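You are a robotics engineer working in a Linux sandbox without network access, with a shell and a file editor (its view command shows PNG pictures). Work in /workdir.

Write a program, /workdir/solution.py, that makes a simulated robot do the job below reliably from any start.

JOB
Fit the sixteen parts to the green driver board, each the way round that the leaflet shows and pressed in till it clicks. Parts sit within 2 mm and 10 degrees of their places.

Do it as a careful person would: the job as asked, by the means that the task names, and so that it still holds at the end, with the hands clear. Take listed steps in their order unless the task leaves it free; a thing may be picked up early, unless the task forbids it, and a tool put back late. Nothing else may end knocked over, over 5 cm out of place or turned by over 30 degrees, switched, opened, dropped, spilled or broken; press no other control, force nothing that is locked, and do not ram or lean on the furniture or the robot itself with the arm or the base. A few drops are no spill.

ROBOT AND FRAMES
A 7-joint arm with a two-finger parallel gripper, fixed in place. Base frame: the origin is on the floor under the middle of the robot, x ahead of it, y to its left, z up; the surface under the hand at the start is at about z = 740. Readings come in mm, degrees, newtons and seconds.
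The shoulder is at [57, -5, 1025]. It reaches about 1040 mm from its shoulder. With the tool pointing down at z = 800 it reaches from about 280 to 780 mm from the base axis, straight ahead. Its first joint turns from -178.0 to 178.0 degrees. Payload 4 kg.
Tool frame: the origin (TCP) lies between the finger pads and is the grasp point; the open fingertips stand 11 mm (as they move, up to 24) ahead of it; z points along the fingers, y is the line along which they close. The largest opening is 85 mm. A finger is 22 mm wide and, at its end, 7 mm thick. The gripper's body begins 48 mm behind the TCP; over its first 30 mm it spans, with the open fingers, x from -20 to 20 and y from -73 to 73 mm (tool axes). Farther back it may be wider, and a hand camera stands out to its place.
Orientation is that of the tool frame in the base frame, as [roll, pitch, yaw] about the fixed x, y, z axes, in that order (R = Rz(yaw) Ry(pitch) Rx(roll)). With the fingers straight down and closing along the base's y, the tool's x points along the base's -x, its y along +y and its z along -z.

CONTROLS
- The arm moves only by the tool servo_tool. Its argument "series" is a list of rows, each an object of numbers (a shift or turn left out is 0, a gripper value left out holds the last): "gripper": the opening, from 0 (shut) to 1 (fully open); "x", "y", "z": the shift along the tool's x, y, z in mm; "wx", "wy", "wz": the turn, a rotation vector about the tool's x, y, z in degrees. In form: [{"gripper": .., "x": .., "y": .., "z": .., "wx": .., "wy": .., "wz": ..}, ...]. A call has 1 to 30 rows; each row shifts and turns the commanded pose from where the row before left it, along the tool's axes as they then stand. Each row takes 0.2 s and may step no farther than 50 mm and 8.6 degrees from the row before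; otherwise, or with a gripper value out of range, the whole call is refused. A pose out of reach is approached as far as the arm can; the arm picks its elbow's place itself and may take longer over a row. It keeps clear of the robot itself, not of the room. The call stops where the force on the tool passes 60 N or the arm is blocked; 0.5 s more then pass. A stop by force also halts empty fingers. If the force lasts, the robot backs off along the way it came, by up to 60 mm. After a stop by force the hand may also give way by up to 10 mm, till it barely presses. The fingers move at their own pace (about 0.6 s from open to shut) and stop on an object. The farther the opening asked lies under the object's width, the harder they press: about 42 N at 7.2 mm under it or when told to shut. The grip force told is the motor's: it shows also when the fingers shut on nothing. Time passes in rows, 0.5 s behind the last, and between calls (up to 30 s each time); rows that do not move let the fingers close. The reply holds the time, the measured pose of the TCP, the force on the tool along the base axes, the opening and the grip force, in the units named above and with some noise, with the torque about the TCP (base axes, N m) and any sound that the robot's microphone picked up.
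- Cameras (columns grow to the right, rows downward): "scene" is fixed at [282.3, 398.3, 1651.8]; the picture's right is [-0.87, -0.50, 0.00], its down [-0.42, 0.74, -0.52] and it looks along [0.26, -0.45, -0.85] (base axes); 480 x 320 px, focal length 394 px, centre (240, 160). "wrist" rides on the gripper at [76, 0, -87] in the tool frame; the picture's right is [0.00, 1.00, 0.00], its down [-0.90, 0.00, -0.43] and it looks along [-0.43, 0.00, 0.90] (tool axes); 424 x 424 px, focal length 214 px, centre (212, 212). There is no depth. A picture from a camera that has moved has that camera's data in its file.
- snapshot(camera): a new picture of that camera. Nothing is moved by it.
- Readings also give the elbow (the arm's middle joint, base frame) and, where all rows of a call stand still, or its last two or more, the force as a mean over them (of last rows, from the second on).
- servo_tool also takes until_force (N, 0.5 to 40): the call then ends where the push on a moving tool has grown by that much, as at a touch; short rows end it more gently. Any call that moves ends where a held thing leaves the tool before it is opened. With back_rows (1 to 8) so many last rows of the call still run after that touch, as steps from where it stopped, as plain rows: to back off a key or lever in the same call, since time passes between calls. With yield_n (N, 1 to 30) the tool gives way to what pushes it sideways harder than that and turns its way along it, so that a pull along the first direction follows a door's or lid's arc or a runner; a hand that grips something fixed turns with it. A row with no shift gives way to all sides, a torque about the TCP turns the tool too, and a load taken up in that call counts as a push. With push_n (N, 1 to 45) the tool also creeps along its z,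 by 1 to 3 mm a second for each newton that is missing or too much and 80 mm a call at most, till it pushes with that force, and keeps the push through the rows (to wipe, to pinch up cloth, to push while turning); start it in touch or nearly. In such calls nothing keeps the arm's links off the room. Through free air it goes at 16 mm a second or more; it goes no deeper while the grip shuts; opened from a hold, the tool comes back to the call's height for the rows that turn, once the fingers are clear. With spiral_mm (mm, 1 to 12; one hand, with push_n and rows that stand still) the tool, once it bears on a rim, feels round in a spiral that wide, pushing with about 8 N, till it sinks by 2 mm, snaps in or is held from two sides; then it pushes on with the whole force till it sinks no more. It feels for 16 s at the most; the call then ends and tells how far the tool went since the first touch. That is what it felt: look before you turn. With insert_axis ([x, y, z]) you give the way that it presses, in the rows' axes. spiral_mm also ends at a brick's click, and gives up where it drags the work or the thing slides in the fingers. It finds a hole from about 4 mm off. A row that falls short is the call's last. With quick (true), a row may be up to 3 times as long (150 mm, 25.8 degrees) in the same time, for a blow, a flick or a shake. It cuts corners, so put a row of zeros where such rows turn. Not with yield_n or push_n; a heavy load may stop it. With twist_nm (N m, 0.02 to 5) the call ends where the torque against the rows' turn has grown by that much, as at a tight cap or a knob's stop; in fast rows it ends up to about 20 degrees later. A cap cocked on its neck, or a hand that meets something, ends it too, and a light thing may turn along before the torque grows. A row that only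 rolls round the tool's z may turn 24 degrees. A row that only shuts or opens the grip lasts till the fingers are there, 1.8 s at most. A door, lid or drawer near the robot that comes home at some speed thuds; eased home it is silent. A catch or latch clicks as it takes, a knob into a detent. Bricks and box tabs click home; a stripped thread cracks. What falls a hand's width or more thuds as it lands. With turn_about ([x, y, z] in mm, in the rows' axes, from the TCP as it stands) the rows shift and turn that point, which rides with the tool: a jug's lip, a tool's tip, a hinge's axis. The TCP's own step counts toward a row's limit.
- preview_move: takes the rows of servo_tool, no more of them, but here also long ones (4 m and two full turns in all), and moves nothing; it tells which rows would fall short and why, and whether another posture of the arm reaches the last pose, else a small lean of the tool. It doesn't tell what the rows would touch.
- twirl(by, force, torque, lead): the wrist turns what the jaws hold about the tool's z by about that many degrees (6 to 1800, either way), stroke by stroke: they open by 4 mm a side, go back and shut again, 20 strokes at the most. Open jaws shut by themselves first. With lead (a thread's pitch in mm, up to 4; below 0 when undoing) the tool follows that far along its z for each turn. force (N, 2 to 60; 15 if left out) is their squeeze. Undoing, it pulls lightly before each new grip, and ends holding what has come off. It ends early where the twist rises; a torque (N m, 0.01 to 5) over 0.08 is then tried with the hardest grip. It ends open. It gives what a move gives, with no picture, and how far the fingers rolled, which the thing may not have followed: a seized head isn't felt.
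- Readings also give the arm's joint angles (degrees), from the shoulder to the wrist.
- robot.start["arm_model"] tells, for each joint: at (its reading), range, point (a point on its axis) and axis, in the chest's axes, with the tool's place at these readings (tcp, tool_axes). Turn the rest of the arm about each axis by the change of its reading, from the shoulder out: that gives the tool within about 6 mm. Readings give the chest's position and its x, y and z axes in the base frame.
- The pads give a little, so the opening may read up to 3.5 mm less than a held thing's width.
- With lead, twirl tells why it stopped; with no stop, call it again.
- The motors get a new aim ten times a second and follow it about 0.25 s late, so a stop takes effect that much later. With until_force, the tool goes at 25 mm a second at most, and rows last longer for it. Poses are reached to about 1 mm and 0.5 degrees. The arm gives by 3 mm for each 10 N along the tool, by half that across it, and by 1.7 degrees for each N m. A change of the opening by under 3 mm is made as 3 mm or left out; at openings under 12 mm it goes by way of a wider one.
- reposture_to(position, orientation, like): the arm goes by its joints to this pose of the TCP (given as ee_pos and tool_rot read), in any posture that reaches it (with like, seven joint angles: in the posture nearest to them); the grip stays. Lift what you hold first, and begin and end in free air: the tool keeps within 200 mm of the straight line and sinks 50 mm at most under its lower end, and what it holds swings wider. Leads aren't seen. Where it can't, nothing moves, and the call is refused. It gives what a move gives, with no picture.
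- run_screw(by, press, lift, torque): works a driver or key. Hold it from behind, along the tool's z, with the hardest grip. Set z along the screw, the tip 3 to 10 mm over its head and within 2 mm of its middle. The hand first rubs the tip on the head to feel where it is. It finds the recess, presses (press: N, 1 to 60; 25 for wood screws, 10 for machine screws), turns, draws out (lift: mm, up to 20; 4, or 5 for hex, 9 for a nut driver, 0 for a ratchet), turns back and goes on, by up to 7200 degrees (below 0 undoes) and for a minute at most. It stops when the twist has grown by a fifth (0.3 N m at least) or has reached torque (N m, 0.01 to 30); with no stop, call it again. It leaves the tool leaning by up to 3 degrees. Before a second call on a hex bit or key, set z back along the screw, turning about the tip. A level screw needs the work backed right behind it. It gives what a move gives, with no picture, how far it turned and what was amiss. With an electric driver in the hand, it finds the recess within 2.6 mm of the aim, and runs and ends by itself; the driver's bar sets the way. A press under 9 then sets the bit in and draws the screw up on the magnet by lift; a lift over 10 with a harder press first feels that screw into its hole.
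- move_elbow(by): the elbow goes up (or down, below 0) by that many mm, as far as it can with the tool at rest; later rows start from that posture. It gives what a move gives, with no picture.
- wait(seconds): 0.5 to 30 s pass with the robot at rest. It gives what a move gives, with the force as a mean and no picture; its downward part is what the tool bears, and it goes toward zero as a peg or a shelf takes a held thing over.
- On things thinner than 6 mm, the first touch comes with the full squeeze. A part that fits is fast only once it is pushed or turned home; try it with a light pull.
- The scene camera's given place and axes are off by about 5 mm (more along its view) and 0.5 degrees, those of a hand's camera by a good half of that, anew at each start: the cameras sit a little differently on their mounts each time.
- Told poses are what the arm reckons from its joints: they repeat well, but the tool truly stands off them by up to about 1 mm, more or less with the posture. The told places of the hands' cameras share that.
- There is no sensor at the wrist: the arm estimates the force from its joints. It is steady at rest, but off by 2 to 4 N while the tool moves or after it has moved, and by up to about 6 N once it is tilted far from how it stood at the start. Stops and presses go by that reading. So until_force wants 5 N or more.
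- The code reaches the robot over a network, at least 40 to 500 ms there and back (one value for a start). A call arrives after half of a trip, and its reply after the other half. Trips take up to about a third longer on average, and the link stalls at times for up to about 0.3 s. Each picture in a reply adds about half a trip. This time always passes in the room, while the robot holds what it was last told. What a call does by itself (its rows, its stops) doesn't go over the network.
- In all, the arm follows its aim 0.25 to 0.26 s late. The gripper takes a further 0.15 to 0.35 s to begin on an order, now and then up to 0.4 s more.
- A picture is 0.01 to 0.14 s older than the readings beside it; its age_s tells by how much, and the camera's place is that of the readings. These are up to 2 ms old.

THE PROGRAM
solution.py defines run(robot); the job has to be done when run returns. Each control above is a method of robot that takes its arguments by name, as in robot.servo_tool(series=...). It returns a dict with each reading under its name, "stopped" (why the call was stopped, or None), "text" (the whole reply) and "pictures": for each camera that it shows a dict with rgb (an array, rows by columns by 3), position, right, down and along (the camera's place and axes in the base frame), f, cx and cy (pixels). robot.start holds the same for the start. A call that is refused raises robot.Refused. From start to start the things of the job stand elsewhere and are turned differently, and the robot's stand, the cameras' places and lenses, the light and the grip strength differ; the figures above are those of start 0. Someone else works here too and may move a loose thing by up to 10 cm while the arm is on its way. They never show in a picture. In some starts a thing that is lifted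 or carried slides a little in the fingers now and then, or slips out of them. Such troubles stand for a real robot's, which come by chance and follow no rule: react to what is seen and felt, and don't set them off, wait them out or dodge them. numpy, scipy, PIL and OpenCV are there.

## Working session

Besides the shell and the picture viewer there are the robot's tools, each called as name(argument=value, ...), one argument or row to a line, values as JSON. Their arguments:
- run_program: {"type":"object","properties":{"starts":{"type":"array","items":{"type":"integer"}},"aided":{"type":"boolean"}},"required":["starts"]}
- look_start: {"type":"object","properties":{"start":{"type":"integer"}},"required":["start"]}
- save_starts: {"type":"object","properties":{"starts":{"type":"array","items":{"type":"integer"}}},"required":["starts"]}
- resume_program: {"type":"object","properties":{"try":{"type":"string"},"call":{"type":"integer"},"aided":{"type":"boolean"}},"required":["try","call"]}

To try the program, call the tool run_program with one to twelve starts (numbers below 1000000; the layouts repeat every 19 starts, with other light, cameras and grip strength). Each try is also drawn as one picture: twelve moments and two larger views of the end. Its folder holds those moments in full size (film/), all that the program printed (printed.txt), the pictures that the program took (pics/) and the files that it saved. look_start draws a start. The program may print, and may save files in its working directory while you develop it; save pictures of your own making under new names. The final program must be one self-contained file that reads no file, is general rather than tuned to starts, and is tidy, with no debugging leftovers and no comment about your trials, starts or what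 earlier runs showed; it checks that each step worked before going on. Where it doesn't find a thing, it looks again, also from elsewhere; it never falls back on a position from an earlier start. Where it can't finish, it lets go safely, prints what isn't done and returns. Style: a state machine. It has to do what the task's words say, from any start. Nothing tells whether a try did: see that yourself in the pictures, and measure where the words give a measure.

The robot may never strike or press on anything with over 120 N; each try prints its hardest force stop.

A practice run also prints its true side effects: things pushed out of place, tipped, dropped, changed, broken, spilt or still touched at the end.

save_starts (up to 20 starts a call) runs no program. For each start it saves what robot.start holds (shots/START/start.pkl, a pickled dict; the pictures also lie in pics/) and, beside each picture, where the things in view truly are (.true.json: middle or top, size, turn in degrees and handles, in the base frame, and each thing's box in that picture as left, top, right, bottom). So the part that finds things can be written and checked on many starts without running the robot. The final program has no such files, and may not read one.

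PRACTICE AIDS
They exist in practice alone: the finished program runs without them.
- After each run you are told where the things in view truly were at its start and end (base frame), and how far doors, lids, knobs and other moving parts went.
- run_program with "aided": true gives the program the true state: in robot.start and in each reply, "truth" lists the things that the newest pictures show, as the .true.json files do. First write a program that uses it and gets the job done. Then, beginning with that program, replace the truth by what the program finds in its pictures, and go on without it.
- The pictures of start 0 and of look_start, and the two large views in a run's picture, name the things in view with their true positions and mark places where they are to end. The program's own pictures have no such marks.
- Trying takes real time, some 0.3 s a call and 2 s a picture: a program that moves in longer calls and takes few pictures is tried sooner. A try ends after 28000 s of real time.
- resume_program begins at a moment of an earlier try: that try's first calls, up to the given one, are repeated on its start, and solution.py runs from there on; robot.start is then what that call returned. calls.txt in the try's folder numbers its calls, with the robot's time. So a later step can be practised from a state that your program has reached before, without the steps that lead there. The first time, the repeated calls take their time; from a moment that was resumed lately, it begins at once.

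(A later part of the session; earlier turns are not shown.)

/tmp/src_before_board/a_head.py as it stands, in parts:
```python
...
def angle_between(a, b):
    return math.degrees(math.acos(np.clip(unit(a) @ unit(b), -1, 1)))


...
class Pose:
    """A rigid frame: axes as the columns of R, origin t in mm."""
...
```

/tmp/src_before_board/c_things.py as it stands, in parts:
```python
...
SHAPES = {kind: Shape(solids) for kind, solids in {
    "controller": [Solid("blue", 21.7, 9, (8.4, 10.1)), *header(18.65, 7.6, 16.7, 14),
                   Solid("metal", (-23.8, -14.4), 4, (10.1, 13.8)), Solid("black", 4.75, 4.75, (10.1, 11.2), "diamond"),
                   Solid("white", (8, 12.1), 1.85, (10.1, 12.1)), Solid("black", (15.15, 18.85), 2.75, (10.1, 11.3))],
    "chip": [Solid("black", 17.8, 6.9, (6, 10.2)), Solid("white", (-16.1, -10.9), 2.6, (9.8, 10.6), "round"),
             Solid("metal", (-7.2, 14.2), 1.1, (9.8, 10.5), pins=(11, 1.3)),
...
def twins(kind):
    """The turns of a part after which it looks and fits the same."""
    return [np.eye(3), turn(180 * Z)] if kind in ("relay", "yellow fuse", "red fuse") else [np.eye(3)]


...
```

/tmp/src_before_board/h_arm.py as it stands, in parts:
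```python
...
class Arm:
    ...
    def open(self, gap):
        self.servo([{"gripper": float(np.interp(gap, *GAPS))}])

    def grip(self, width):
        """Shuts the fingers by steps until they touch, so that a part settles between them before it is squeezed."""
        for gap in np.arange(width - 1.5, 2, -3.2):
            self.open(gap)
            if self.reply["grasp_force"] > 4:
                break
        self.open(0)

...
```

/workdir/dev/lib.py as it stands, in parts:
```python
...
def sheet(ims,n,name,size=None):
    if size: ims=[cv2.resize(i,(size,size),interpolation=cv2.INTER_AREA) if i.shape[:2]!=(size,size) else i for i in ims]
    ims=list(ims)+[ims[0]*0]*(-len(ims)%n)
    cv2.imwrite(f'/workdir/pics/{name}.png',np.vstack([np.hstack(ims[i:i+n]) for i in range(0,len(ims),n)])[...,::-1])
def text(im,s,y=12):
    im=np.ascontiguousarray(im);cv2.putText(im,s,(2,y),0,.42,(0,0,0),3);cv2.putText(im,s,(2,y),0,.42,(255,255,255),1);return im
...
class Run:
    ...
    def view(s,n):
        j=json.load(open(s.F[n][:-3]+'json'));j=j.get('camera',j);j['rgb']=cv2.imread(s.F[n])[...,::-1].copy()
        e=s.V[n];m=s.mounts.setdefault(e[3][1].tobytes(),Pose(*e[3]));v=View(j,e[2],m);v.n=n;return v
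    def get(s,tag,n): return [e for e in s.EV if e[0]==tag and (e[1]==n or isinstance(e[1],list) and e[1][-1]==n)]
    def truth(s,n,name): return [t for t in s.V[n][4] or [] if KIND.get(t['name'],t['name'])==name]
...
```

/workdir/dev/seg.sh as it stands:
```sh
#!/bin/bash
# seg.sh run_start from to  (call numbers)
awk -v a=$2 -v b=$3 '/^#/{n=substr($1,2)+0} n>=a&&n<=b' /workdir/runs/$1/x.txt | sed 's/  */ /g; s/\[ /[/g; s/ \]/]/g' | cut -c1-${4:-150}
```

```bash
cd /workdir && cat dev/lib.py | tail -40; dev/seg.sh 031_start7 249 320 170 | grep -vE "local|cannot|grip|ALIGN"; 
```

```text
        if w is None: continue
        m=(sh.draw(v,p,w)[0]>=0).astype('u1');e=m>cv2.erode(m,np.ones((3,3),'u1'));c=im[w[1]:w[3],w[0]:w[2]];c[e]=(c[e]*.4+np.array(col)*.6).astype('u1')
    return im
def calib(s,_c={}):
    if not _c:_c.update(pickle.load(open('/workdir/dev/cal2.pkl','rb')))
    return [Pose(*p) for p in _c[s]]
def world(s):
    D=load(DATA[s]);b,m=calib(s);vs=[View(l['pic'],l['gap'],m) for l in D['log'] if l['tag']=='survey'];T=find_tray(vs);G=Ground(vs,T,find_leaflet(vs,T))
    socks=[(k.shape,b@k.mouth) for k in SOCKETS];rel=G.relief.with_bodies([(BOARD_SHAPE,b)]+socks);close={}
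    for l in D['log']:
        if isinstance(l['tag'],tuple): close.setdefault(l['tag'],[]).append(View(l['pic'],l['gap'],m))
    return D,b,vs,G,socks,rel,close
def instances(kind):
    M={}
    for o in pickle.load(open('/workdir/dev/inst.pkl','rb')):
        if o['k']==kind:
            m=M.setdefault(o['s'],calib(o['s'])[1]);yield o,[View({**p,'rgb':cv2.imdecode(p['rgb'],1)},g,m) for p,g in o['views']],Pose(*o['pose'])
class Run:
    "a traced run: views by call number, estimates, truth"
    def __init__(s,d):
        s.d='/workdir/runs/'+d;s.EV,s.S=pickle.load(open(s.d+'/ev.pkl','rb'));s.V={e[1]:e for e in s.EV if e[0]=='view'};s.mounts={}
        s.F=dict(zip([int(l.split()[0]) for l in open(s.d+'/calls.txt') if l.strip().endswith('snapshot')],sorted(glob.glob(s.d+'/pics/*_wrist.png'),key=lambda f:int(f.split('/')[-1].split('_')[0]))[1:]))
        C=sorted(s.F);F={};off=0;keys=sorted(s.V)
        for i,n in enumerate(keys):
            off=min(range(off,off+4),key=lambda o:sum(k-o not in s.F or k-o+1 in s.F for k in keys[i:i+6])+3*(n-o not in s.F));F[n]=s.F.get(n-off)
        if len(s.V[keys[0]])>5:
            fs=sorted(glob.glob(s.d+'/pics/*_wrist.json'),key=lambda f:int(f.split('/')[-1].split('_')[0]));K=collections.defaultdict(list)
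            for f in fs: K[tuple(json.load(open(f))['position'])].append(f)
            F={n:min(K[tuple(s.V[n][5])] or ['/0_x.json'],key=lambda f:abs(int(f.split('/')[-1].split('_')[0])-n*1.03))[:-4]+'png' for n in keys}
        s.F=F
    def view(s,n):
        j=json.load(open(s.F[n][:-3]+'json'));j=j.get('camera',j);j['rgb']=cv2.imread(s.F[n])[...,::-1].copy()
        e=s.V[n];m=s.mounts.setdefault(e[3][1].tobytes(),Pose(*e[3]));v=View(j,e[2],m);v.n=n;return v
    def get(s,tag,n): return [e for e in s.EV if e[0]==tag and (e[1]==n or isinstance(e[1],list) and e[1][-1]==n)]
    def truth(s,n,name): return [t for t in s.V[n][4] or [] if KIND.get(t['name'],t['name'])==name]
    def state(s,n): return s.S[max(k for k in s.S if k!='ground' and k<=n)]
    def ground(s,n):
        st=s.state(n);g=Ground.__new__(Ground);g.tray,g.leaflet=Pose(*st['tray']),Pose(*st['leaflet']);g.open=s.S['ground'][0];g.relief=Relief(s.S['ground'][1].astype('f4'));return g,Pose(*st['board']),st
def oddsim(e,mat):
    o=e.odds(e.levels[MATERIALS.index(mat)]);return np.dstack([np.clip(-o*110,0,255),np.clip(o*110,0,255),0*o]).astype('u1')
#249 t364 INSPECT ('capacitor', 2)
 study capacitor 2 [538.1 -163.4 754.6] tilt89 sup672 mis0.41 lead0.02 so0.88
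 study capacitor 3 [541.2 -167.5 758.8] tilt90 sup597 mis0.27 lead0.07 so0.89
 study capacitor 4 [541.3 -167.6 758.6] tilt90 sup630 mis0.26 lead0.15 so0.92
#262 t388 PICK 
 grasp 7.5 w15.6 s5.0 tilt+60
 #266 seen [0.8 0.2 -0.] sup742 mis0.19
#273 t406 WEIGH 
 #275 hand [-2. -0.1 0.8] [-3.1 0.4 -5.3] gap 15.6
#275 t406 CARRY 
 #278 hand [-0.6 0.1 -1.] [-4.1 0.1 -8.2] gap 15.6
 offset [1.2 -1.9 30.3] [0.7 -0.3 3.2]
 #280 hand [-0.6 0.1 -1.] [-5.1 0.1 -10.1] gap 15.6
 offset [0.2 -0.3 4.2] [0. -0.4 2.3]
 #283 hand [-0.6 0. -1.] [-5.2 0. -10.2] gap 15.6
 offset [0.4 0. 5.2] [0. 0.1 0.2]
#286 t417 INSERT 
 #288 bear 5 [-0.5 0.3] depth -0.1/1.1 [0.1 1. 0.2] F [-0.5 -0.7 4.7] g15.6 
 #289 bear 11 [-0.4 0.4] depth 1.0/2.1 [0.3 0.8 0.3] F [-0.5 -1.6 10.1] g15.6 
 #290 bear 17 [-0.4 0.4] depth 1.0/2.2 [0.4 0.5 0.2] F [-1. -2.4 16.7] g15.6 
 #291 bear 24 [-0.3 0.4] depth 1.1/2.2 [0.7 0.3 0.4] F [-1.9 -2.7 24.9] g15.6 
 #292 bear 7 [-0.4 0.4] depth 1.1/2.3 [0.2 0.9 0.2] F [-0.3 -1.3 6.8] g15.6 
 #296 hand [-0.7 0. -0.9] [-4.2 0.1 -7.9] gap 15.6
 offset [-0.8 0.4 8.9] [0. 1.1 -2.3]
 #298 hand [-0.7 -0. -0.9] [-5.9 0.3 -11.] gap 15.6
 offset [1. 0.1 4.9] [-0.1 0.3 3.]
 #300 hand [-0.7 -0. -1.] [-5.3 0. -9.9] gap 15.6
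 offset [0.4 -0. 5.2] [0. 0.4 -1.2]
#303 t444 INSERT 
 #305 bear 5 [0.3 0.5] depth -0.8/0.4 [-0.4 0.9 -0.2] F [-1.5 0. 4.9] g15.6 
 #306 bear 11 [0.8 0.3] depth 1.0/2.2 [-0.2 0.6 -0.] F [-1.8 -0.9 11.4] g15.6 
 #307 bear 17 [0.9 0.2] depth 1.1/2.3 [0. 0.3 -0.] F [-1.3 -1.1 17.9] g15.6 
 #308 bear 24 [0.8 0.2] depth 1.1/2.3 [0.3 0.1 0.1] F [-0.8 -1.5 23.2] g15.6 
 #309 bear 7 [0.8 0.2] depth 1.1/2.2 [-0.3 0.8 -0.] F [-2.7 0.1 7.2] g15.6 
 #313 hand [-0.7 -0. -0.9] [-4.7 0.2 -8.6] gap 15.6
 offset [0.7 -0.2 10.4] [-0.6 0.9 -1.6]
 #316 hand [-0.7 0. -0.9] [-5.8 0.4 -11.1] gap 15.6
 offset [-1.4 0. 4.2] [-0.3 -0.2 2.5]
 #318 hand [-0.7 0. -1.] [-5.1 -0. -9.7] gap 15.6
 offset [-1.5 0.5 4.4] [0.1 -0. -1.3]
#320 t469 INSERT 
 #322 bear 5 [-2.1 0.] depth -0.7/0.5 [-0.8 -0.1 -1.3] F [-1.3 -0.1 4.6] g15.6 
 #323 bear 11 [-2.2 -0.1] depth -0.6/0.5 [-0.6 -0.3 -1.3] F [-1.1 0.5 11.] g15.6 
 #324 bear 17 [-2.2 -0.1] depth -0.6/0.6 [-0.4 -0.3 -1.2] F [-2.3 0.1 17.1] g15.6 
 #325 bear 24 [-2. -0.1] depth -0.6/0.5 [-0.2 -0.6 -1.4] F [-2.5 -0.7 23.9] g15.6 
 #326 bear 7 [-2.1 -0.1] depth -0.6/0.6 [-0.7 -0.1 -1.3] F [-0.5 0.1 7.2] g15.6 
 #331 hand [-0.7 -0. -1.] [-4.2 0.2 -7.8] gap 15.6
 offset [-2.5 -0.1 11.9] [-1.1 0.1 -3.4]
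```

```bash
cd /workdir && dev/seg.sh 031_start16 739 790 170 | grep -vE "local|cannot|ALIGN"; dev/seg.sh 031_start11 1281 1319 170 | grep -vE "local|cannot|ALIGN"; cat src/c_things.py
```

```text
#739 t1263 CHOOSE 
#739 t1263 INSPECT ('relay', 14)
 study relay 2 [722. -71.9 764.5] tilt0 sup1687 mis0.13 lead0.86 so1.00
 study relay 3 [721.9 -71.9 764.3] tilt0 sup1598 mis0.15 lead0.89 so1.00
#748 t1276 PICK 
 grasp 1.0 w12.5 s5.0 tilt+0
 #755 seen [0.4 0.2 0.1] sup1093 mis0.16
 at grip: planned gap 7.0 now 6.2 sunk -0.6/-0.6
 grip ask11.0 gap13.2 f7.8
 grip ask0.0 gap12.7 f34.7
#762 t1293 WEIGH 
 #763 hand [-0. -0.1 -0.2] [-0.5 0.2 0.3] gap 12.7
#763 t1293 CARRY 
 #766 hand [-0.2 -0.1 -1.4] [-0.2 0.7 -0.1] gap 12.7
 offset [-0.7 -0. 30.8] [-0.2 0.8 0.7]
#767 t1299 PUT_ASIDE 
 #773 servo [575.5 208.8 785.9] F [-0.1 -0.1 0.6] gap 12.7 stopped in row 10: TOUCH 
#776 t1311 INSPECT ('relay', 14)
 study relay 2 [575.5 208.6 770.2] tilt1 sup1615 mis0.27 lead0.78 so1.00
 study relay 3 [575.6 208.5 770.2] tilt1 sup1444 mis0.25 lead0.84 so1.00
#787 t1323 PICK 
 grasp 1.7 w28.4 s5.0 tilt+1
 #790 seen [0.4 -0.1 -0.] sup1415 mis0.19
 at grip: planned gap 6.9 now 6.6 sunk -0.8/-0.8
 grip ask26.9 gap28.8 f8.1
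 grip ask0.0 gap28.8 f37.0
#1281 t2204 CHOOSE 
#1281 t2204 INSPECT ('relay', 14)
 study relay 2 [705.1 59.5 765.] tilt0 sup1456 mis0.17 lead0.98 so1.00
 study relay 3 [705.2 59.7 763.7] tilt0 sup1551 mis0.22 lead0.89 so0.99
#1292 t2224 PICK 
 grasp 1.0 w12.5 s5.0 tilt+0
 #1296 seen [0.8 0.7 0.3] sup1185 mis0.10
 at grip: planned gap 7.0 now 5.9 sunk -1.3/-1.0
 grip ask11.0 gap12.8 f3.9
 grip ask7.8 gap12.8 f15.9
 grip ask0.0 gap12.8 f29.1
#1304 t2250 WEIGH 
 #1306 hand [-0.1 0.1 -0.7] [0.2 0.4 0.4] gap 12.8
#1306 t2250 CARRY 
 #1310 hand [-0.1 0.1 -1.] [-0.1 0.6 0.6] gap 12.8
 offset [0.3 0.3 30.3] [-0.3 -0. -0.3]
#1311 t2256 PUT_ASIDE 
 #1316 servo [544.1 -72.7 779.] F [-1.8 0.4 1.5] gap 12.8 stopped in row 10: TOUCH 
#1319 t2267 INSPECT ('relay', 14)
 study relay 2 [543.6 -73.5 765.] tilt1 sup1765 mis0.15 lead0.84 so0.99
 study relay 2 [528.6 -119. 765.4] tilt0 sup1116 mis0.18 lead0.13 so1.00
 study relay 3 [543.7 -73.5 764.8] tilt0 sup1653 mis0.16 lead0.86 so0.99
# --------------------------------------------------------------------------- the parts and the board
#
# A part's origin lies at its pin tips, and its axes are those of the board when it is fitted as the leaflet shows.
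# The board's x runs to the right and its y up in the leaflet's view from above; z = 0 is the top of the sockets.

def pair(make):
    return [solid for side in (1, -1) for solid in make(side)]


def header(length, row, reach, count):
    """The two pin rows under a module, along x."""
    return pair(lambda s: [Solid("black", length, (s * row - 1.27, s * row + 1.27), (6, 8.5)),
                           Solid("gold", reach, (s * row - 0.35, s * row + 0.35), (0, 10.6), pins=(count, 0.8))])


def fuse(colour):
    return [Solid(colour, 9.4, 1.75, (6.1, 17.6)), Solid(colour, 9.4, 2.4, (17.6, 19)),
            Solid("metal", 7.3, 0.35, (0, 6.1), pins=(2, 5.2))]


SHAPES = {kind: Shape(solids) for kind, solids in {
    "controller": [Solid("blue", 21.7, 9, (8.4, 10.1)), *header(18.65, 7.6, 16.7, 14),
                   Solid("metal", (-23.8, -14.4), 4, (10.1, 13.8)), Solid("black", 4.75, 4.75, (10.1, 11.2), "diamond"),
                   Solid("white", (8, 12.1), 1.85, (10.1, 12.1)), Solid("black", (15.15, 18.85), 2.75, (10.1, 11.3))],
    "chip": [Solid("black", 17.8, 6.9, (6, 10.2)), Solid("white", (-16.1, -10.9), 2.6, (9.8, 10.6), "round"),
             Solid("metal", (-7.2, 14.2), 1.1, (9.8, 10.5), pins=(11, 1.3)),
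             *pair(lambda s: [Solid("metal", 16.7, (s * 7.7, s * 8.1), (0, 6), pins=(14, 0.9)),
                              Solid("metal", 17.1, (s * 6.9, s * 8.1), (5.4, 8.6), pins=(14, 1.4))])],
    "capacitor": [Solid("navy", 7.8, 7.8, (6, 29.6), "round"), Solid("metal", 6.4, 6.4, (28, 29.8), "round"),
                  Solid("white", (-4.8, 8.1), 6.45, (6.1, 29.55), "round"), Solid("white", (3.8, 7.5), 2.8, (28, 29.9)),
                  Solid("metal", 4.1, 0.45, (0, 6), pins=(2, 0.7))],
    "power module": [Solid("maroon", 21.15, 10.15, (8.5, 10.35)), *header(18.65, 8.8, 16.8, 14),
                     Solid("metal", (-20.05, -12.05), 4, (10.35, 20), "round"), Solid("black", (-10.5, -1.3), 4.4, (10.35, 14.2)),
                     Solid("black", (1, 13.05), 5.8, (10.35, 17)), Solid("blue", (14.8, 19.6), 4.65, (10.35, 20.1))],
    "driver": [Solid("purple", 7.55, 10.05, (8.45, 10.25)), Solid("gold", 4.7, (-0.45, 9.35), (10.25, 20.6)),
               Solid("white", 2.1, (-8.8, -4.6), (10.25, 12.1), "round"),
               *pair(lambda s: [Solid("black", (s * 5.1, s * 7.55), 9.9, (6, 8.45)),
                                Solid("gold", (s * 5.9, s * 6.65), 8.3, (0, 10.6), pins=(8, 0.9))])],
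    "plug": [Solid("green", 7.8, (-7.35, 5.3), (6.1, 19.7)), Solid("green", 6.8, 3.8, (0, 6.1)),
             Solid("black", 6.8, (-7.6, -7.3), (9, 15.9), pins=(3, 3.6)),
             *[Solid("metal", (x - 1.5, x + 1.5), (-3, 0), (18.7, 20.1), "round") for x in (-5, 0, 5)]],
    "relay": [Solid("orange", 14.2, 6.25, (9.2, 31.7)), Solid("black", 14.2, 6.25, (6.2, 9.2)),
              *pair(lambda s: [Solid("metal", 11, (s * 3.65, s * 4.15), (0, 6.2), pins=(4, 2.6))])],
    "yellow fuse": fuse("yellow"),
    "red fuse": fuse("red"),
}.items()}


def twins(kind):
    """The turns of a part after which it looks and fits the same."""
    return [np.eye(3), turn(180 * Z)] if kind in ("relay", "yellow fuse", "red fuse") else [np.eye(3)]


@functools.cache
def weight_middle(kind):
    solids = SHAPES[kind].solids
    volumes = [np.prod(s.hi - s.lo) * (1 if s.form == "box" and not s.pins else 0.6) for s in solids]
    return np.average([(s.lo + s.hi) / 2 for s in solids], 0, volumes)


def socket_shape(colour, x, y, bar=0.0):
    """An open box of these half sizes, with a bar between its two grooves."""
    solids = [Solid("gold", x - 2.4, y - 2.4, (-6.9, -6.4))]
    for outer, inner, top in ((0, 1.25, 0), (1.25, 2.4, -0.6)):
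        solids += pair(lambda s: [Solid(colour, x - outer, (s * (y - outer), s * (y - inner)), (-6.9, top)),
                                  Solid(colour, (s * (x - outer), s * (x - inner)), y - inner, (-6.9, top))])
    if bar:
        solids.append(Solid(colour, *((x - 2.4, bar) if x > y else (bar, y - 2.4)), (-6.9, 0)))
    return Shape(solids)


class Socket:
    """A place on the board for one kind of part."""

    def __init__(self, kind, x, y, shape):
        self.kind, self.shape = kind, shape
        self.mouth, self.home = Pose(t=(x, y, 0)), Pose(t=(x, y, -6))


SQUARE = np.array([(1, 1, 0), (-1, 1, 0), (-1, -1, 0), (1, -1, 0)])
BOARD_SHAPE = Shape([Solid("grey", (-124, 126), 80, (-24, -13)), Solid("green", (-107, 109), 70, (-13, -7))])
BOARD_UNDERSIDE = np.vstack([*np.linspace((1, 0, -22) + SQUARE * (125, 80, 0), (1, 0, -22) + np.roll(SQUARE, 1, 0) * (125, 80, 0), 200),
                             *[(1, 0, -24) + corner * (113, 68, 0) + SQUARE * 7 for corner in SQUARE]])
COLUMNS = (-89, -49, -9, 31)
SOCKETS = [
    Socket("controller", -81, 44, socket_shape("black", 21.75, 11.05, 5.65)),
    Socket("chip", -25, 44, socket_shape("black", 20.4, 11.1, 5.65)),
    Socket("capacitor", 85, 46, socket_shape("black", 7, 3.5)),
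    Socket("power module", 33, 44, socket_shape("black", 21.8, 12.45, 6.95)),
    *[Socket("driver", x, -10, socket_shape("black", 9.9, 12.95, 4.45)) for x in COLUMNS],
    *[Socket("plug", x, -54, socket_shape("green", 9.85, 6.8)) for x in COLUMNS],
    Socket("yellow fuse", 95, 14, socket_shape("yellow", 10.2, 3.7)),
    Socket("red fuse", 67, 14, socket_shape("red", 10.2, 3.7)),
    *[Socket("relay", 81, y, socket_shape("black", 13.75, 7.3, 1.95)) for y in (-18, -54)],
]
```

```bash
cd /workdir && cat > dev/c1.py <<'E'
exec(open('dev/lib.py').read())
import re
kind=sys.argv[1]
for d in sorted(sum((glob.glob('runs/%s*'%p) for p in sys.argv[2:]),[])):
    R=Run(d[5:]);txt=open(R.d+'/x.txt').read();segs=[(int(m[1]),m[2],m.start()) for m in re.finditer(r'^#(\d+) t\d+ (\w+)',txt,re.M)]
    offs=[e for e in R.EV if e[0]=='offset' and e[2]==kind]
    for i,(a,name,pos) in enumerate(segs):
        if name!='INSERT': continue
        o=[e for e in offs if a-8<=e[1]<=a]
        if not o: continue
        e=o[-1];n=e[1];h=R.get('hand',n)
        if not h: continue
        est=Pose(*h[0][3]);tool=Pose(*e[6]);grip=tool@Pose(*h[0][4]);T=R.truth(n,kind);B=R.truth(n,'driver board');mid=est@SHAPES[kind].middle
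        T=[t for t in T if np.linalg.norm(np.array(t['centre'])-mid)<12]
        if not T: print(d[5:],n,'no truth');continue
        t=T[0];yaw=lambda p:math.degrees(math.atan2(p.R[1,0],p.R[0,0]));per=180 if len(twins(kind))>1 else 360;w=lambda x:(x+per/2)%per-per/2
        body=txt[pos:segs[i+1][2]];dep=re.findall(r'depth \S+/(\S+)',body)
        S=Pose(*e[5]);dd=S.R.T@(np.array(t['centre'])-mid);dg=S.R.T@(np.array(t['centre'])-grip@SHAPES[kind].middle)
        print(d[6:8]+'_'+d[14:],n,'t%+d'%(angle_between(tool.R[:,2],-Z)*np.sign(tool.R[2,0]+1e-6)),'yaw err now %+.0f first %+.0f'%(w(t['yaw']-yaw(est)),w(t['yaw']-yaw(grip))),'tilt',t.get('tilt',0),'d',dd.round(1),dg.round(1),' '.join(dep[:-1]),'*'*('snap' in body))
E
python3 dev/c1.py capacitor 028 031
```

```text
28_12 510 t-44 yaw err now -6 first -4 tilt 1 d [-1.1 -0.3 -0.1] [-0.7 -0.2 -0.7] 0.2 1.5 5.4 *
28_14 259 t-37 yaw err now +4 first +4 tilt 2 d [ 0.6 -0.6  0.1] [ 0.2 -0.4  0. ] -1.4 1.0 5.2 *
28_15 238 t-44 yaw err now +4 first +10 tilt 1 d [-0.7  0.4 -0.6] [-0.3  0.5 -0.6] -2.5 -0.6 6.2 *
28_17 247 t-44 yaw err now +0 first +2 tilt 1 d [ 1.1 -0.7  1. ] [ 0.4 -0.8  0.3] 0.1 1.0 5.6 *
28_3 260 t-45 yaw err now +13 first +10 tilt 0 d [-1.1 -0.4  0.3] [-0.5 -0.5  0.5] -0.4 1.3 1.4 1.5 
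28_3 275 t-45 yaw err now +10 first +10 tilt 1 d [-0.3 -0.1  0.2] [ 0.2 -0.   0.5] 0.7 1.5 1.9 2.0 4.8 
28_5 217 t-30 yaw err now -3 first -0 tilt 2 d [ 0.6  0.9 -0.8] [0.1 0.7 0.1] 1.3 0.2 4.5 *
31_10 232 t+58 yaw err now -4 first -11 tilt 1 d [-0.1  0.6  2.3] [-0.5  0.4  0.8] 1.3 6.9 *
31_11 251 t+44 yaw err now +1 first +5 tilt 0 d [-0.4  0.3 -1.6] [ 0.4  0.1 -1.4] -0.4 2.1 5.2 *
31_13 220 t-30 yaw err now +10 first -2 tilt 0 d [-0.3 -0.2 -0.3] [-0.3  0.2  0.1] 0.8 2.4 2.4 2.5 
31_13 236 t-29 yaw err now +10 first -2 tilt 0 d [ 0.  -0.7  0.1] [ 0.3 -0.1  0.2] 0.8 1.7 1.7 1.8 
31_13 252 t-29 yaw err now +10 first -3 tilt 0 d [-0.1 -0.6 -0.6] [-0.2 -0.4 -0.4] 1.0 1.7 1.8 1.9 
31_13 268 t-29 yaw err now +10 first -3 tilt 0 d [-0.4 -0.2  0.1] [-0.4  0.2  0.4] 0.9 1.7 1.7 1.8 
31_13 327 t+59 yaw err now +27 first +34 tilt 1 d [-0.1  0.1  0.6] [-0.1  0.2  0.2] 0.7 0.7 0.8 1.0 
31_13 343 t+58 yaw err now +24 first +35 tilt 2 d [-0.4 -0.8  0.4] [-0.7 -0.6  0.4] 1.1 1.3 1.3 1.2 
31_13 361 t+58 yaw err now +16 first +35 tilt 1 d [-0.1 -0.3 -0.2] [ 0.2 -0.3  0.7] 1.7 2.1 2.3 2.4 
31_13 377 t+58 yaw err now +21 first +35 tilt 2 d [-0.6 -0.2 -0.1] [-0.8 -0.2  0.1] 1.9 2.0 2.1 2.2 
31_13 433 t-37 yaw err now -5 first -2 tilt 1 d [-0.2  0.4 -0.4] [-0.3  0.7 -0.8] 0.9 3.3 5.8 *
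31_16 178 t-52 yaw err now +0 first +5 tilt 2 d [-0.1 -1.3 -0.4] [ 0.1 -1.3 -1.5] -1.7 2.5 5.0 *
31_4 263 t+45 yaw err now -4 first +2 tilt 1 d [ 0.  -1.   0.1] [0.3 0.3 1.2] 2.7 7.5 *
31_6 454 t-45 yaw err now -7 first -7 tilt 1 d [-1.1 -1.  -0.1] [-1.  -1.   0.2] 1.8 2.5 2.6 7.6 *
31_7 283 t-29 yaw err now -9 first +3 tilt 1 d [ 0.3  0.6 -1.6] [-0.1  0.2 -1. ] 1.1 2.1 2.2 2.2 
31_7 300 t-29 yaw err now -8 first +3 tilt 1 d [ 0.3  0.4 -1.7] [ 0.1  0.2 -1.1] 0.4 2.2 2.3 2.3 
31_7 318 t-29 yaw err now -8 first +3 tilt 0 d [ 0.5  0.8 -2. ] [ 0.1  0.6 -1.3] 0.5 0.5 0.6 0.5 
31_7 340 t-29 yaw err now -8 first +3 tilt 0 d [ 0.9  1.1 -1.2] [ 0.5  0.8 -0.7] 1.1 2.1 2.2 2.2 
31_7 402 t+59 yaw err now -0 first -6 tilt 0 d [-0.6 -0.6 -1.4] [-0.8 -0.5 -1.1] 0.9 3.9 7.0 *
31_8 183 t-37 yaw err now +4 first +0 tilt 0 d [-0.2 -0.4 -0.7] [-0.1 -0.7 -0.7] 0.6 5.7 *
```

```bash
cd /workdir && python3 dev/c1.py "red fuse" 028 031; python3 dev/c1.py "yellow fuse" 028 031;  dev/seg.sh 031_start8 814 960 170 | grep -vE "local|cannot|ALIGN|bear (17|24|7)|study|offset"
```

```text
28_12 1055 t-37 yaw err now +5 first +5 tilt 3 d [0.6 0.3 0.2] [-0.1  0.7 -1.8] -2.2 -1.3 -1.1 0.0 4.1 
28_14 974 t-38 yaw err now +3 first +4 tilt 11 d [ 0.8 -3.8 -1.7] [ 1.2 -3.6 -3.1] 0.7 0.7 0.8 2.4 2.7 
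28_14 1065 t-45 yaw err now +0 first -0 tilt 1 d [ 0.  -0.5 -0.6] [ 0.1 -0.8  0.9] 0.3 1.6 7.2 *
28_15 1028 t+44 yaw err now -1 first -3 tilt 5 d [-0.4 -0.7  0. ] [-0.4 -0.2 -0.7] -2.0 -0.5 3.4 *
28_17 947 t-52 yaw err now -1 first -1 tilt 1 d [-0.5 -0.1  0.3] [ 0.  -0.2  0.5] 0.3 1.0 3.1 6.3 *
28_3 1090 t-37 yaw err now +1 first +1 tilt 2 d [-0.8  0.2  0.1] [-0.1  0.1 -0.4] -1.1 0.3 2.2 5.7 *
28_5 897 t-39 yaw err now -1 first -2 tilt 6 d [ 0.5 -1.4  0.3] [-0.8 -1.5 -1.1] -0.3 0.4 0.5 6.0 *
31_10 852 t-37 yaw err now -0 first +0 tilt 1 d [-0.7  0.4 -0.8] [-0.7  0.4 -2. ] -1.0 1.3 5.5 *
31_11 1216 t+45 yaw err now +1 first -0 tilt 3 d [-1.1  0.2 -0.6] [-0.8  0.1 -0.6] -0.6 1.1 5.6 *
31_13 1202 t-38 yaw err now -0 first -1 tilt 1 d [-0.   0.2 -0.6] [-0.2  0.5 -0.6] 0.6 2.8 6.5 *
31_16 726 t-36 yaw err now -1 first -1 tilt 1 d [ 0.4  0.6 -0.4] [ 0.7  0.7 -0.3] -0.9 2.6 6.1 *
31_4 2268 t+44 yaw err now +2 first +4 tilt 6 d [-0.9  2.7  1.7] [-1.4  2.8 -0.7] 1.2 1.5 8.6 *
31_6 1161 t+44 yaw err now -0 first +0 tilt 3 d [-0.4  0.4 -0.5] [ 0.3  0.7 -0.3] -0.8 1.1 4.7 *
31_7 1328 t+44 yaw err now +0 first -0 tilt 0 d [ 0.8 -0.3 -2.1] [ 0.7 -0.4 -3. ] -0.4 1.4 5.5 *
31_8 1066 t+60 yaw err now +1 first +0 tilt 5 d [-0.2 -0.4 -0.3] [-0.1 -0.9 -1.5] -2.7 1.1 2.7 6.2 *
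028_start12 1012 no truth
028_start14 931 no truth
028_start15 986 no truth
028_start17 716 no truth
28_3 1002 t-30 yaw err now +0 first -0 tilt 1 d [-0.5  0.5 -0. ] [-0.4 -0.  -0.4] 0.3 1.0 2.4 6.2 *
028_start5 839 no truth
031_start10 780 no truth
031_start11 979 no truth
031_start11 1129 no truth
031_start13 1114 no truth
031_start16 689 no truth
031_start4 2221 no truth
31_6 1113 t+52 yaw err now -0 first -1 tilt 1 d [0.1 0.2 0.3] [ 0.1 -0.3  1.1] 2.0 7.2 *
31_7 1151 t+36 yaw err now -0 first +1 tilt 6 d [-1.6  0.6 -2.3] [-1.3  1.  -3.2] -0.5 0.8 0.9 6.7 *
031_start8 856 no truth
031_start8 870 no truth
031_start8 884 no truth
031_start8 896 no truth
031_start8 1009 no truth
#814 t1459 CHOOSE 
#814 t1459 INSPECT ('yellow fuse', 12)
#838 t1501 PICK 
 grasp 9.5 w18.8 s5.0 tilt+50
 #841 seen [-0.3 0.2 0.] sup477 mis0.22
 at grip: planned gap 0.3 now 0.3 sunk 0.8/0.8
 grip ask17.3 gap19.6 f9.1
 grip ask0.0 gap19.6 f30.6
#848 t1524 WEIGH 
 #849 hand [1.8 0.1 -0.7] [-0.5 0.8 0.4] gap 19.6
#849 t1524 CARRY 
 #853 hand [1.4 0.6 1.7] [-2.7 0.4 2.8] gap 19.6
 #856 hand [1.2 0.5 1.5] [-2.7 0.2 2.8] gap 19.6
#858 t1537 INSERT 
 #860 bear 5 [-0.3 0.4] depth -1.5/-3.4 [-0.2 0.7 -0.] F [-1.8 0.9 5.] g19.6 
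 #861 bear 11 [0.8 0.3] depth 0.1/-1.9 [0.2 0.8 -0.] F [-0.8 1.2 10.2] g19.6 
 #868 hand [1.6 0.8 1.7] [-3.2 1.5 2.8] gap 19.6
 #870 hand [1.3 0.4 1.4] [-2.5 1.6 2.6] gap 19.6
#873 t1566 INSERT 
 #875 bear 5 [1.3 -0.2] depth -1.5/-3.5 [-0.8 0.2 -0.3] F [-1.7 1.6 4.1] g19.6 
 #876 bear 11 [2.2 -0.2] depth 0.2/-1.7 [-0.4 0.2 -0.3] F [-0.4 1. 11.9] g19.6 
 #882 hand [1.5 0.7 1.6] [-2.8 1.2 2.4] gap 19.6
 #884 hand [1.4 0.4 1.4] [-2.6 1.9 3.] gap 19.6
#884 t1588 INSERT 
 #886 bear 5 [-1.6 -0.1] depth -0.3/-2.2 [-0.7 0.6 -0.6] F [-1.4 -0.4 4.3] g19.6 
 #887 bear 11 [-0.4 -0.5] depth 0.4/-1.6 [-0.1 0.3 -1.] F [-0.8 0.8 10.8] g19.6 
 #894 hand [1.1 0.6 1.2] [-2.8 -0.2 2.4] gap 19.6
 #896 hand [1.3 0.5 1.4] [-2.8 1. 3.] gap 19.6
#900 t1617 INSERT 
 #902 bear 5 [0.3 -0.2] depth -1.6/-3.5 [-0.1 0.6 -0.2] F [-3. 1.1 4.2] g19.6 
 #903 bear 11 [0.4 -0.3] depth 0.1/-1.8 [0.3 0.6 -0.2] F [-0.2 1.8 11.1] g19.6 
#909 t1638 PUT_ASIDE 
 #914 servo [540.9 132.6 780.8] F [1.9 -2.3 4.9] gap 19.6 stopped in row 10: TOUCH 
#917 t1651 INSPECT ('yellow fuse', 12)
 #931 repos [604.9 129.3 893.5] F [0.3 -1.3 0.4] gap 85.1 
#945 t1716 PICK 
 grasp 9.3 w18.8 s5.0 tilt+50
 #949 seen [-0.1 -0. 0.] sup208 mis0.32
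 at grip: planned gap 0.5 now 0.5 sunk 0.6/0.6
 grip ask17.3 gap19.6 f7.3
 grip ask0.0 gap19.6 f35.8
#956 t1735 WEIGH 
 #957 hand [2.2 0.6 -0.9] [-1.5 1.3 0.8] gap 19.6
#957 t1735 PUT_ASIDE 
 #962 servo [542.1 129.3 773.2] F [3.1 -0.1 4.8] gap 19.6 stopped in row 11: TOUCH 
```

```bash
cd /workdir && dev/seg.sh 031_start6 540 592 170 | grep -vE "cannot|ALIGN|study|offset"; dev/seg.sh 031_start13 525 600 170 | grep -vE "cannot|ALIGN|study|offset|grip"; sed -n '/^def pressed/,/^def slid/p' src/e_board.py
```

```text
#543 t819 WEIGH 
 #545 hand [-0.2 -0.2 -1.5] [-0.8 0.2 0.8] gap 15.6
#545 t819 CARRY 
 #548 hand [-0.1 -0.2 -1.6] [-0.5 0.2 0.4] gap 15.6
 local [-0. -0.3 -0.] [0.1 -0.1 0.1] n9 mis0.10
 #550 hand [-0.1 -0.2 -1.9] [-0.4 0.1 0.2] gap 15.6
 local [0.2 0.2 -0.] [-0.1 0. -0.1] n7 mis0.07
#554 t830 INSERT 
 #556 bear 5 [0.2 -0.4] depth 3.0/4.9 [-0.2 -1. 0.3] F [-0.5 0.7 4.8] g15.6 
 #557 bear 17 [1.8 -1.] depth 1.1/3.0 [-0.1 -0.9 -0.2] F [0.1 -1.5 17.5] g15.6 tip4.4 
 #558 bear 24 [1.8 -1.] depth 1.2/3.0 [-0.1 -1.1 -0.2] F [-0.1 -1.5 25.5] g15.6 tip4.4 
 #559 bear 31 [1.9 -0.9] depth 1.2/3.1 [-0. -1. -0.2] F [-0.7 -1.3 30.] g15.6 tip4.4 
 #560 bear 7 [0.4 -0.3] depth 3.1/5.0 [-0.6 -1. -0.] F [-1.7 -0.6 6.9] g15.6 
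 #564 hand [-0.4 -0.2 -1.5] [-0.4 0.6 0.2] gap 15.6
 local [0.1 0.2 -0.1] [-0.1 -0. -0.] n8 mis0.09
 #566 hand [-0.4 -0.1 -1.6] [-0.3 0.5 0.3] gap 15.6
 local [0.3 0.4 0.1] [-0. -0. -0.1] n7 mis0.07
#570 t855 INSERT 
 #572 bear 5 [0.3 2.1] depth -1.5/0.1 [1.1 0.3 -0.1] F [-0.1 1.3 3.9] g15.6 
 #573 bear 11 [1.8 1.3] depth -3.5/-2.0 [1. 0.4 0.2] F [-0.5 -0.1 12.1] g15.6 tip4.4 
 #574 bear 17 [2. 1.] depth -2.7/-1.1 [1.1 0.2 0.2] F [0. -0.3 15.9] g15.6 tip4.4 
 #575 bear 24 [1.9 0.4] depth 1.9/3.5 [0.8 0.2 -0.1] F [-0.6 -1.4 22.8] g16.0 tip4.4 
 #576 bear 31 [1.8 0.4] depth 2.0/3.6 [0.7 0.3 -0.1] F [-2. -2.6 30.3] g15.6 tip4.4 
 #577 bear 7 [0.3 0.7] depth 3.2/4.8 [0.8 0.4 -0.] F [-3.2 0.8 7.7] g15.6 
#577 t876 RELEASE 
#581 t882 VERIFY 
 local [0.5 0.1 -0.1] [0.1 -0. 0.1] n9 mis0.10
 #583 seen [-0.4 -0.9 -2.] [-0.3 0.8 -0.3] sup498 mis0.24
#583 t883 PRESS 
 #586 bear 6 height 1.7 F [-0.3 -0.5 6.] g0.0 
 #587 bear 22 height 2.3 F [3.1 -1. 21.9] g0.0 tip4.4 snap 
 #588 bear 3 height 0.8 F [-2. -0.3 2.7] g0.0 
#590 t898 VERIFY 
 local [0.1 -0.3 0.] [0.1 0. 0.2] n9 mis0.14
#592 t900 CHOOSE 
#592 t900 INSPECT ('driver', 5)
#527 t946 WEIGH 
 #528 hand [-0.1 0.3 -1.8] [1.3 0.1 -1.4] gap 15.6
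#528 t946 CARRY 
 #531 hand [-0.1 0.3 -1.5] [1. 0.2 -0.9] gap 15.6
 local [0.2 -0.5 0.] [-0. -0.1 0.1] n8 mis0.14
 #533 hand [-0.1 0.3 -1.6] [1.1 0.1 -1.] gap 15.6
 local [0.6 0.1 0.2] [0. -0.1 -0.1] n8 mis0.11
#537 t961 INSERT 
 #539 bear 5 [-0.4 -0.3] depth 3.5/5.1 [0.5 -1.2 0.] F [0.1 -0.6 4.2] g15.6 
 #540 bear 17 [1.5 0.6] depth 1.1/2.6 [0.2 -1.3 0.3] F [2.7 -0.5 17.2] g15.6 tip5.7 
 #541 bear 7 [-0.5 -0.2] depth 3.5/5.1 [0.1 -1.1 0.3] F [-2.7 -2.2 7.] g15.6 
#544 t976 PUT_ASIDE 
 #550 servo [552.1 90.5 778.3] F [0. -0.5 0.3] gap 15.6 stopped in row 12: TOUCH 
#553 t989 INSPECT ('driver', 4)
 #578 repos [582. 163.3 908.2] F [1.6 -0.4 -0.2] gap 85.2 
#581 t1057 PICK 
 grasp 1.9 w15.1 s5.0 tilt+0
 #585 seen [-0.2 0.1 -0.] sup380 mis0.28
#592 t1078 WEIGH 
 #593 hand [-0.1 -0.1 -1.1] [-0.5 0.2 0.4] gap 15.6
#593 t1078 CARRY 
 #596 hand [-0.1 -0.1 -1.3] [-0.6 0.2 0.5] gap 15.6
 local [0.3 -0.3 0.1] [0. -0. 0.] n9 mis0.14
 #598 hand [-0.1 -0.1 -1.3] [-0.5 0.3 0.5] gap 15.6
 local [0.4 -0.3 0.] [0. 0. 0.] n7 mis0.18
def pressed(board, point, force, relief):
    """The pose into which the board tips, where it juts out over the tray, while a force bears on this point of it."""
    bottom, points = BOARD_SHAPE.lo[2], board @ BOARD_UNDERSIDE
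    floor = relief.under(points) + relief.clearance(points) - (BOARD_UNDERSIDE[:, 2] - bottom)
    load = board @ (point * force / (force + BOARD_WEIGHT))
    plane = optimize.linprog([*load[:2], 1], -np.c_[points[:, :2], np.ones(len(points))], -floor, bounds=(None, None)).x
    normal, foot = unit(np.array([*-plane[:2], 1])), board @ (0, 0, bottom)
    if angle_between(normal, board.R[:, 2]) < 1.5:
        return board
    return Pose(swing(board.R[:, 2], normal) @ board.R, (*foot[:2], plane @ (*foot[:2], 1))) @ Pose(t=(0, 0, -bottom))
```

```bash
cd /workdir && python3 dev/c1.py driver 030_start6 031 | cut -c1-140; python3 - <<'E'
exec(open('dev/lib.py').read())
R=Run('030_start6');ims=[]
for n in (375,383,388,404,417,428):
    n=min(R.V,key=lambda k:abs(k-n));v=R.view(n);print(n,[(t['centre'],t['yaw'],t.get('tilt')) for t in R.truth(n,'driver') if np.linalg.norm(np.array(t['centre'])-v.tool.t)<70]);ims.append(text(v.rgb[100:400,62:362].copy(),str(n)))
sheet(ims,6,'a')
E
```

```text
30_6 388 t-52 yaw err now +0 first +0 tilt 1 d [-0.1  1.  -0.7] [ 0.4  0.9 -0.1] 5.1 3.3 3.3 3.4 
30_6 404 t-52 yaw err now +1 first +1 tilt 1 d [-0.5  0.7  0. ] [-0.1  0.8  0.5] 4.4 3.4 3.4 3.9 
30_6 625 t+59 yaw err now -2 first -2 tilt 1 d [ 0.1 -0.6  0.2] [ 0.4 -0.2  0.2] 4.6 2.6 2.6 4.1 
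31_10 324 t+0 yaw err now -1 first -0 tilt 1 d [ 0.7 -0.3 -1.2] [ 0.5  0.1 -0.3] 5.6 5.7 5.8 5.8 
31_10 377 t+14 yaw err now -1 first -2 tilt 2 d [ 1.3  0.2 -0.7] [0.8 0.3 0.8] 5.8 6.4 6.5 6.6 
31_10 433 t-1 yaw err now -0 first -0 tilt 1 d [ 0.8  0.4 -1. ] [ 0.2 -0.2 -0. ] 5.0 5.2 5.3 5.3 
31_10 485 t+7 yaw err now -0 first +1 tilt 1 d [-0.  -0.2 -1.8] [-0.1 -0.3 -0.2] 5.2 5.4 6.6 *
31_11 361 t+0 yaw err now -1 first -0 tilt 1 d [0.1 0.5 0.2] [0.6 0.9 0.5] 5.3 5.5 5.8 *
31_11 409 t+7 yaw err now -0 first -0 tilt 1 d [0.2 0.7 1.7] [0.8 1.  2.1] 5.7 5.8 5.8 5.9 
31_11 534 t-37 yaw err now -2 first -2 tilt 1 d [-0.3 -0.3 -0.6] [-0.1 -0.2 -0.3] 3.8 3.8 3.8 3.8 
31_11 593 t+22 yaw err now -1 first -1 tilt 2 d [0.7 0.5 1.6] [0.6 0.3 2. ] 4.8 5.0 5.1 5.1 
31_13 533 t+0 yaw err now -1 first +0 tilt 3 d [-0.1 -0.3 -1.1] [-0.3  0.1  0.3] 5.1 2.6 
31_13 598 t+0 yaw err now +0 first -0 tilt 2 d [-0.4 -1.4 -0.4] [-0.5 -1.1  0.8] 3.6 3.0 *
31_13 650 t+8 yaw err now -0 first -0 tilt 1 d [-0.9 -0.8 -0.2] [-0.6 -0.1  0.3] 4.8 5.8 *
31_13 700 t+1 yaw err now -1 first -0 tilt 1 d [ 0.1 -1.3 -0.4] [ 0.1 -0.8  0.9] 4.5 4.6 4.6 4.7 
31_13 814 t-1 yaw err now +0 first +0 tilt 1 d [ 0.1 -0.1 -0.9] [ 0.2 -0.1 -0.4] 4.8 5.6 5.7 5.7 
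31_16 294 t-1 yaw err now -0 first -0 tilt 1 d [-0.7 -0.9 -0.8] [-0.6 -0.5 -0.5] 4.4 6.0 *
31_16 334 t+7 yaw err now -0 first -0 tilt 4 d [-0.2 -1.4 -0. ] [-0.1 -0.6  0.2] 4.8 6.4 *
31_16 375 t-1 yaw err now +0 first +1 tilt 1 d [-0.5 -1.2 -0.2] [-0.2 -1.   0.7] 4.6 5.7 *
31_16 417 t-1 yaw err now -0 first -0 tilt 2 d [-0.1 -0.2  0.2] [0.4 0.  0.7] 5.4 5.7 5.7 5.8 
31_4 430 t-1 yaw err now -1 first -0 tilt 1 d [-0.3 -0.9 -0. ] [ 0.1 -0.7  2. ] 2.0 5.9 6.0 6.0 5.8 
31_4 2506 t-1 yaw err now -1 first -0 tilt 1 d [-0.1 -2.2 -0.1] [ 0.7 -1.6  0.7] 4.8 3.7 3.7 5.1 
31_4 2618 t+2 yaw err now +1 first +0 tilt 1 d [ 0.5 -1.4  0.8] [ 0.8 -1.   2.6] 5.8 5.9 6.0 6.0 
31_4 2681 t+8 yaw err now +0 first -0 tilt 1 d [-2.5 -0.3  0. ] [-1.7  0.3  1.8] 6.5 6.8 6.8 7.2 *
31_6 550 t-1 yaw err now +0 first -0 tilt 0 d [-0.6  1.2 -1.5] [-0.1  1.1  0.2] 4.9 3.0 3.0 3.1 
31_6 566 t-1 yaw err now +0 first +0 tilt 1 d [ 0.2  0.7 -0.6] [0.5 0.8 1.1] 0.1 -2.0 -1.1 3.5 3.6 
31_6 682 t+1 yaw err now -0 first +0 tilt 2 d [-0.2  0.1  0.2] [ 0.   0.3 -1.6] -0.0 0.3 1.5 *
31_6 726 t+14 yaw err now +1 first +1 tilt 3 d [-0.  -0.3 -0.3] [ 0.3 -0.4  1.5] 5.4 5.5 5.7 5.7 
31_6 889 t-52 yaw err now +1 first +1 tilt 1 d [-0.7 -0.1  0.1] [-0.4 -0.5  0. ] 2.7 3.0 3.5 *
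31_7 488 t-15 yaw err now +0 first -0 tilt 2 d [ 0.4 -0.3 -0.5] [ 0.1 -0.8  0.4] 3.9 5.8 5.8 5.9 
31_7 602 t+7 yaw err now -1 first -1 tilt 3 d [ 0.5  0.  -0.8] [ 0.5  0.1 -0.5] 4.9 5.8 6.6 *
31_7 705 t+0 yaw err now -1 first -0 tilt 3 d [-0.5  0.6  0.3] [-0.5  0.6 -0.1] 4.3 6.0 6.4 *
31_7 792 t+0 yaw err now +0 first +0 tilt 0 d [ 0.1  0.5 -1. ] [-0.3  0.8 -1.6] 4.9 5.5 5.7 *
31_8 275 t-1 yaw err now +0 first +0 tilt 2 d [-0.4 -0.6 -1.9] [-0.4 -1.  -0.6] 3.5 4.7 4.7 4.7 
31_8 434 t+0 yaw err now -1 first -0 tilt 1 d [ 0.2 -0.2 -1. ] [ 0.3 -0.3 -0.5] 4.5 4.8 5.0 *
31_8 497 t+7 yaw err now -0 first +0 tilt 1 d [ 0.  -0.6 -1. ] [ 0.3 -0.7 -0.4] 4.7 4.9 6.2 *
31_8 541 t+22 yaw err now +0 first -0 tilt 1 d [ 0.1 -0.1 -2.3] [-0.4 -0.8  0. ] 4.5 4.6 4.7 4.7 
375 [([514.0, 311.0, 759.0], 92.0, 95)]
383 [([513.0, 312.0, 791.0], 92.0, 95)]
388 [([484.0, 18.0, 785.0], 20.0, 1)]
404 [([484.0, 19.0, 785.0], 20.0, 1)]
417 [([485.0, 13.0, 781.0], 22.0, 95)]
428 []
```

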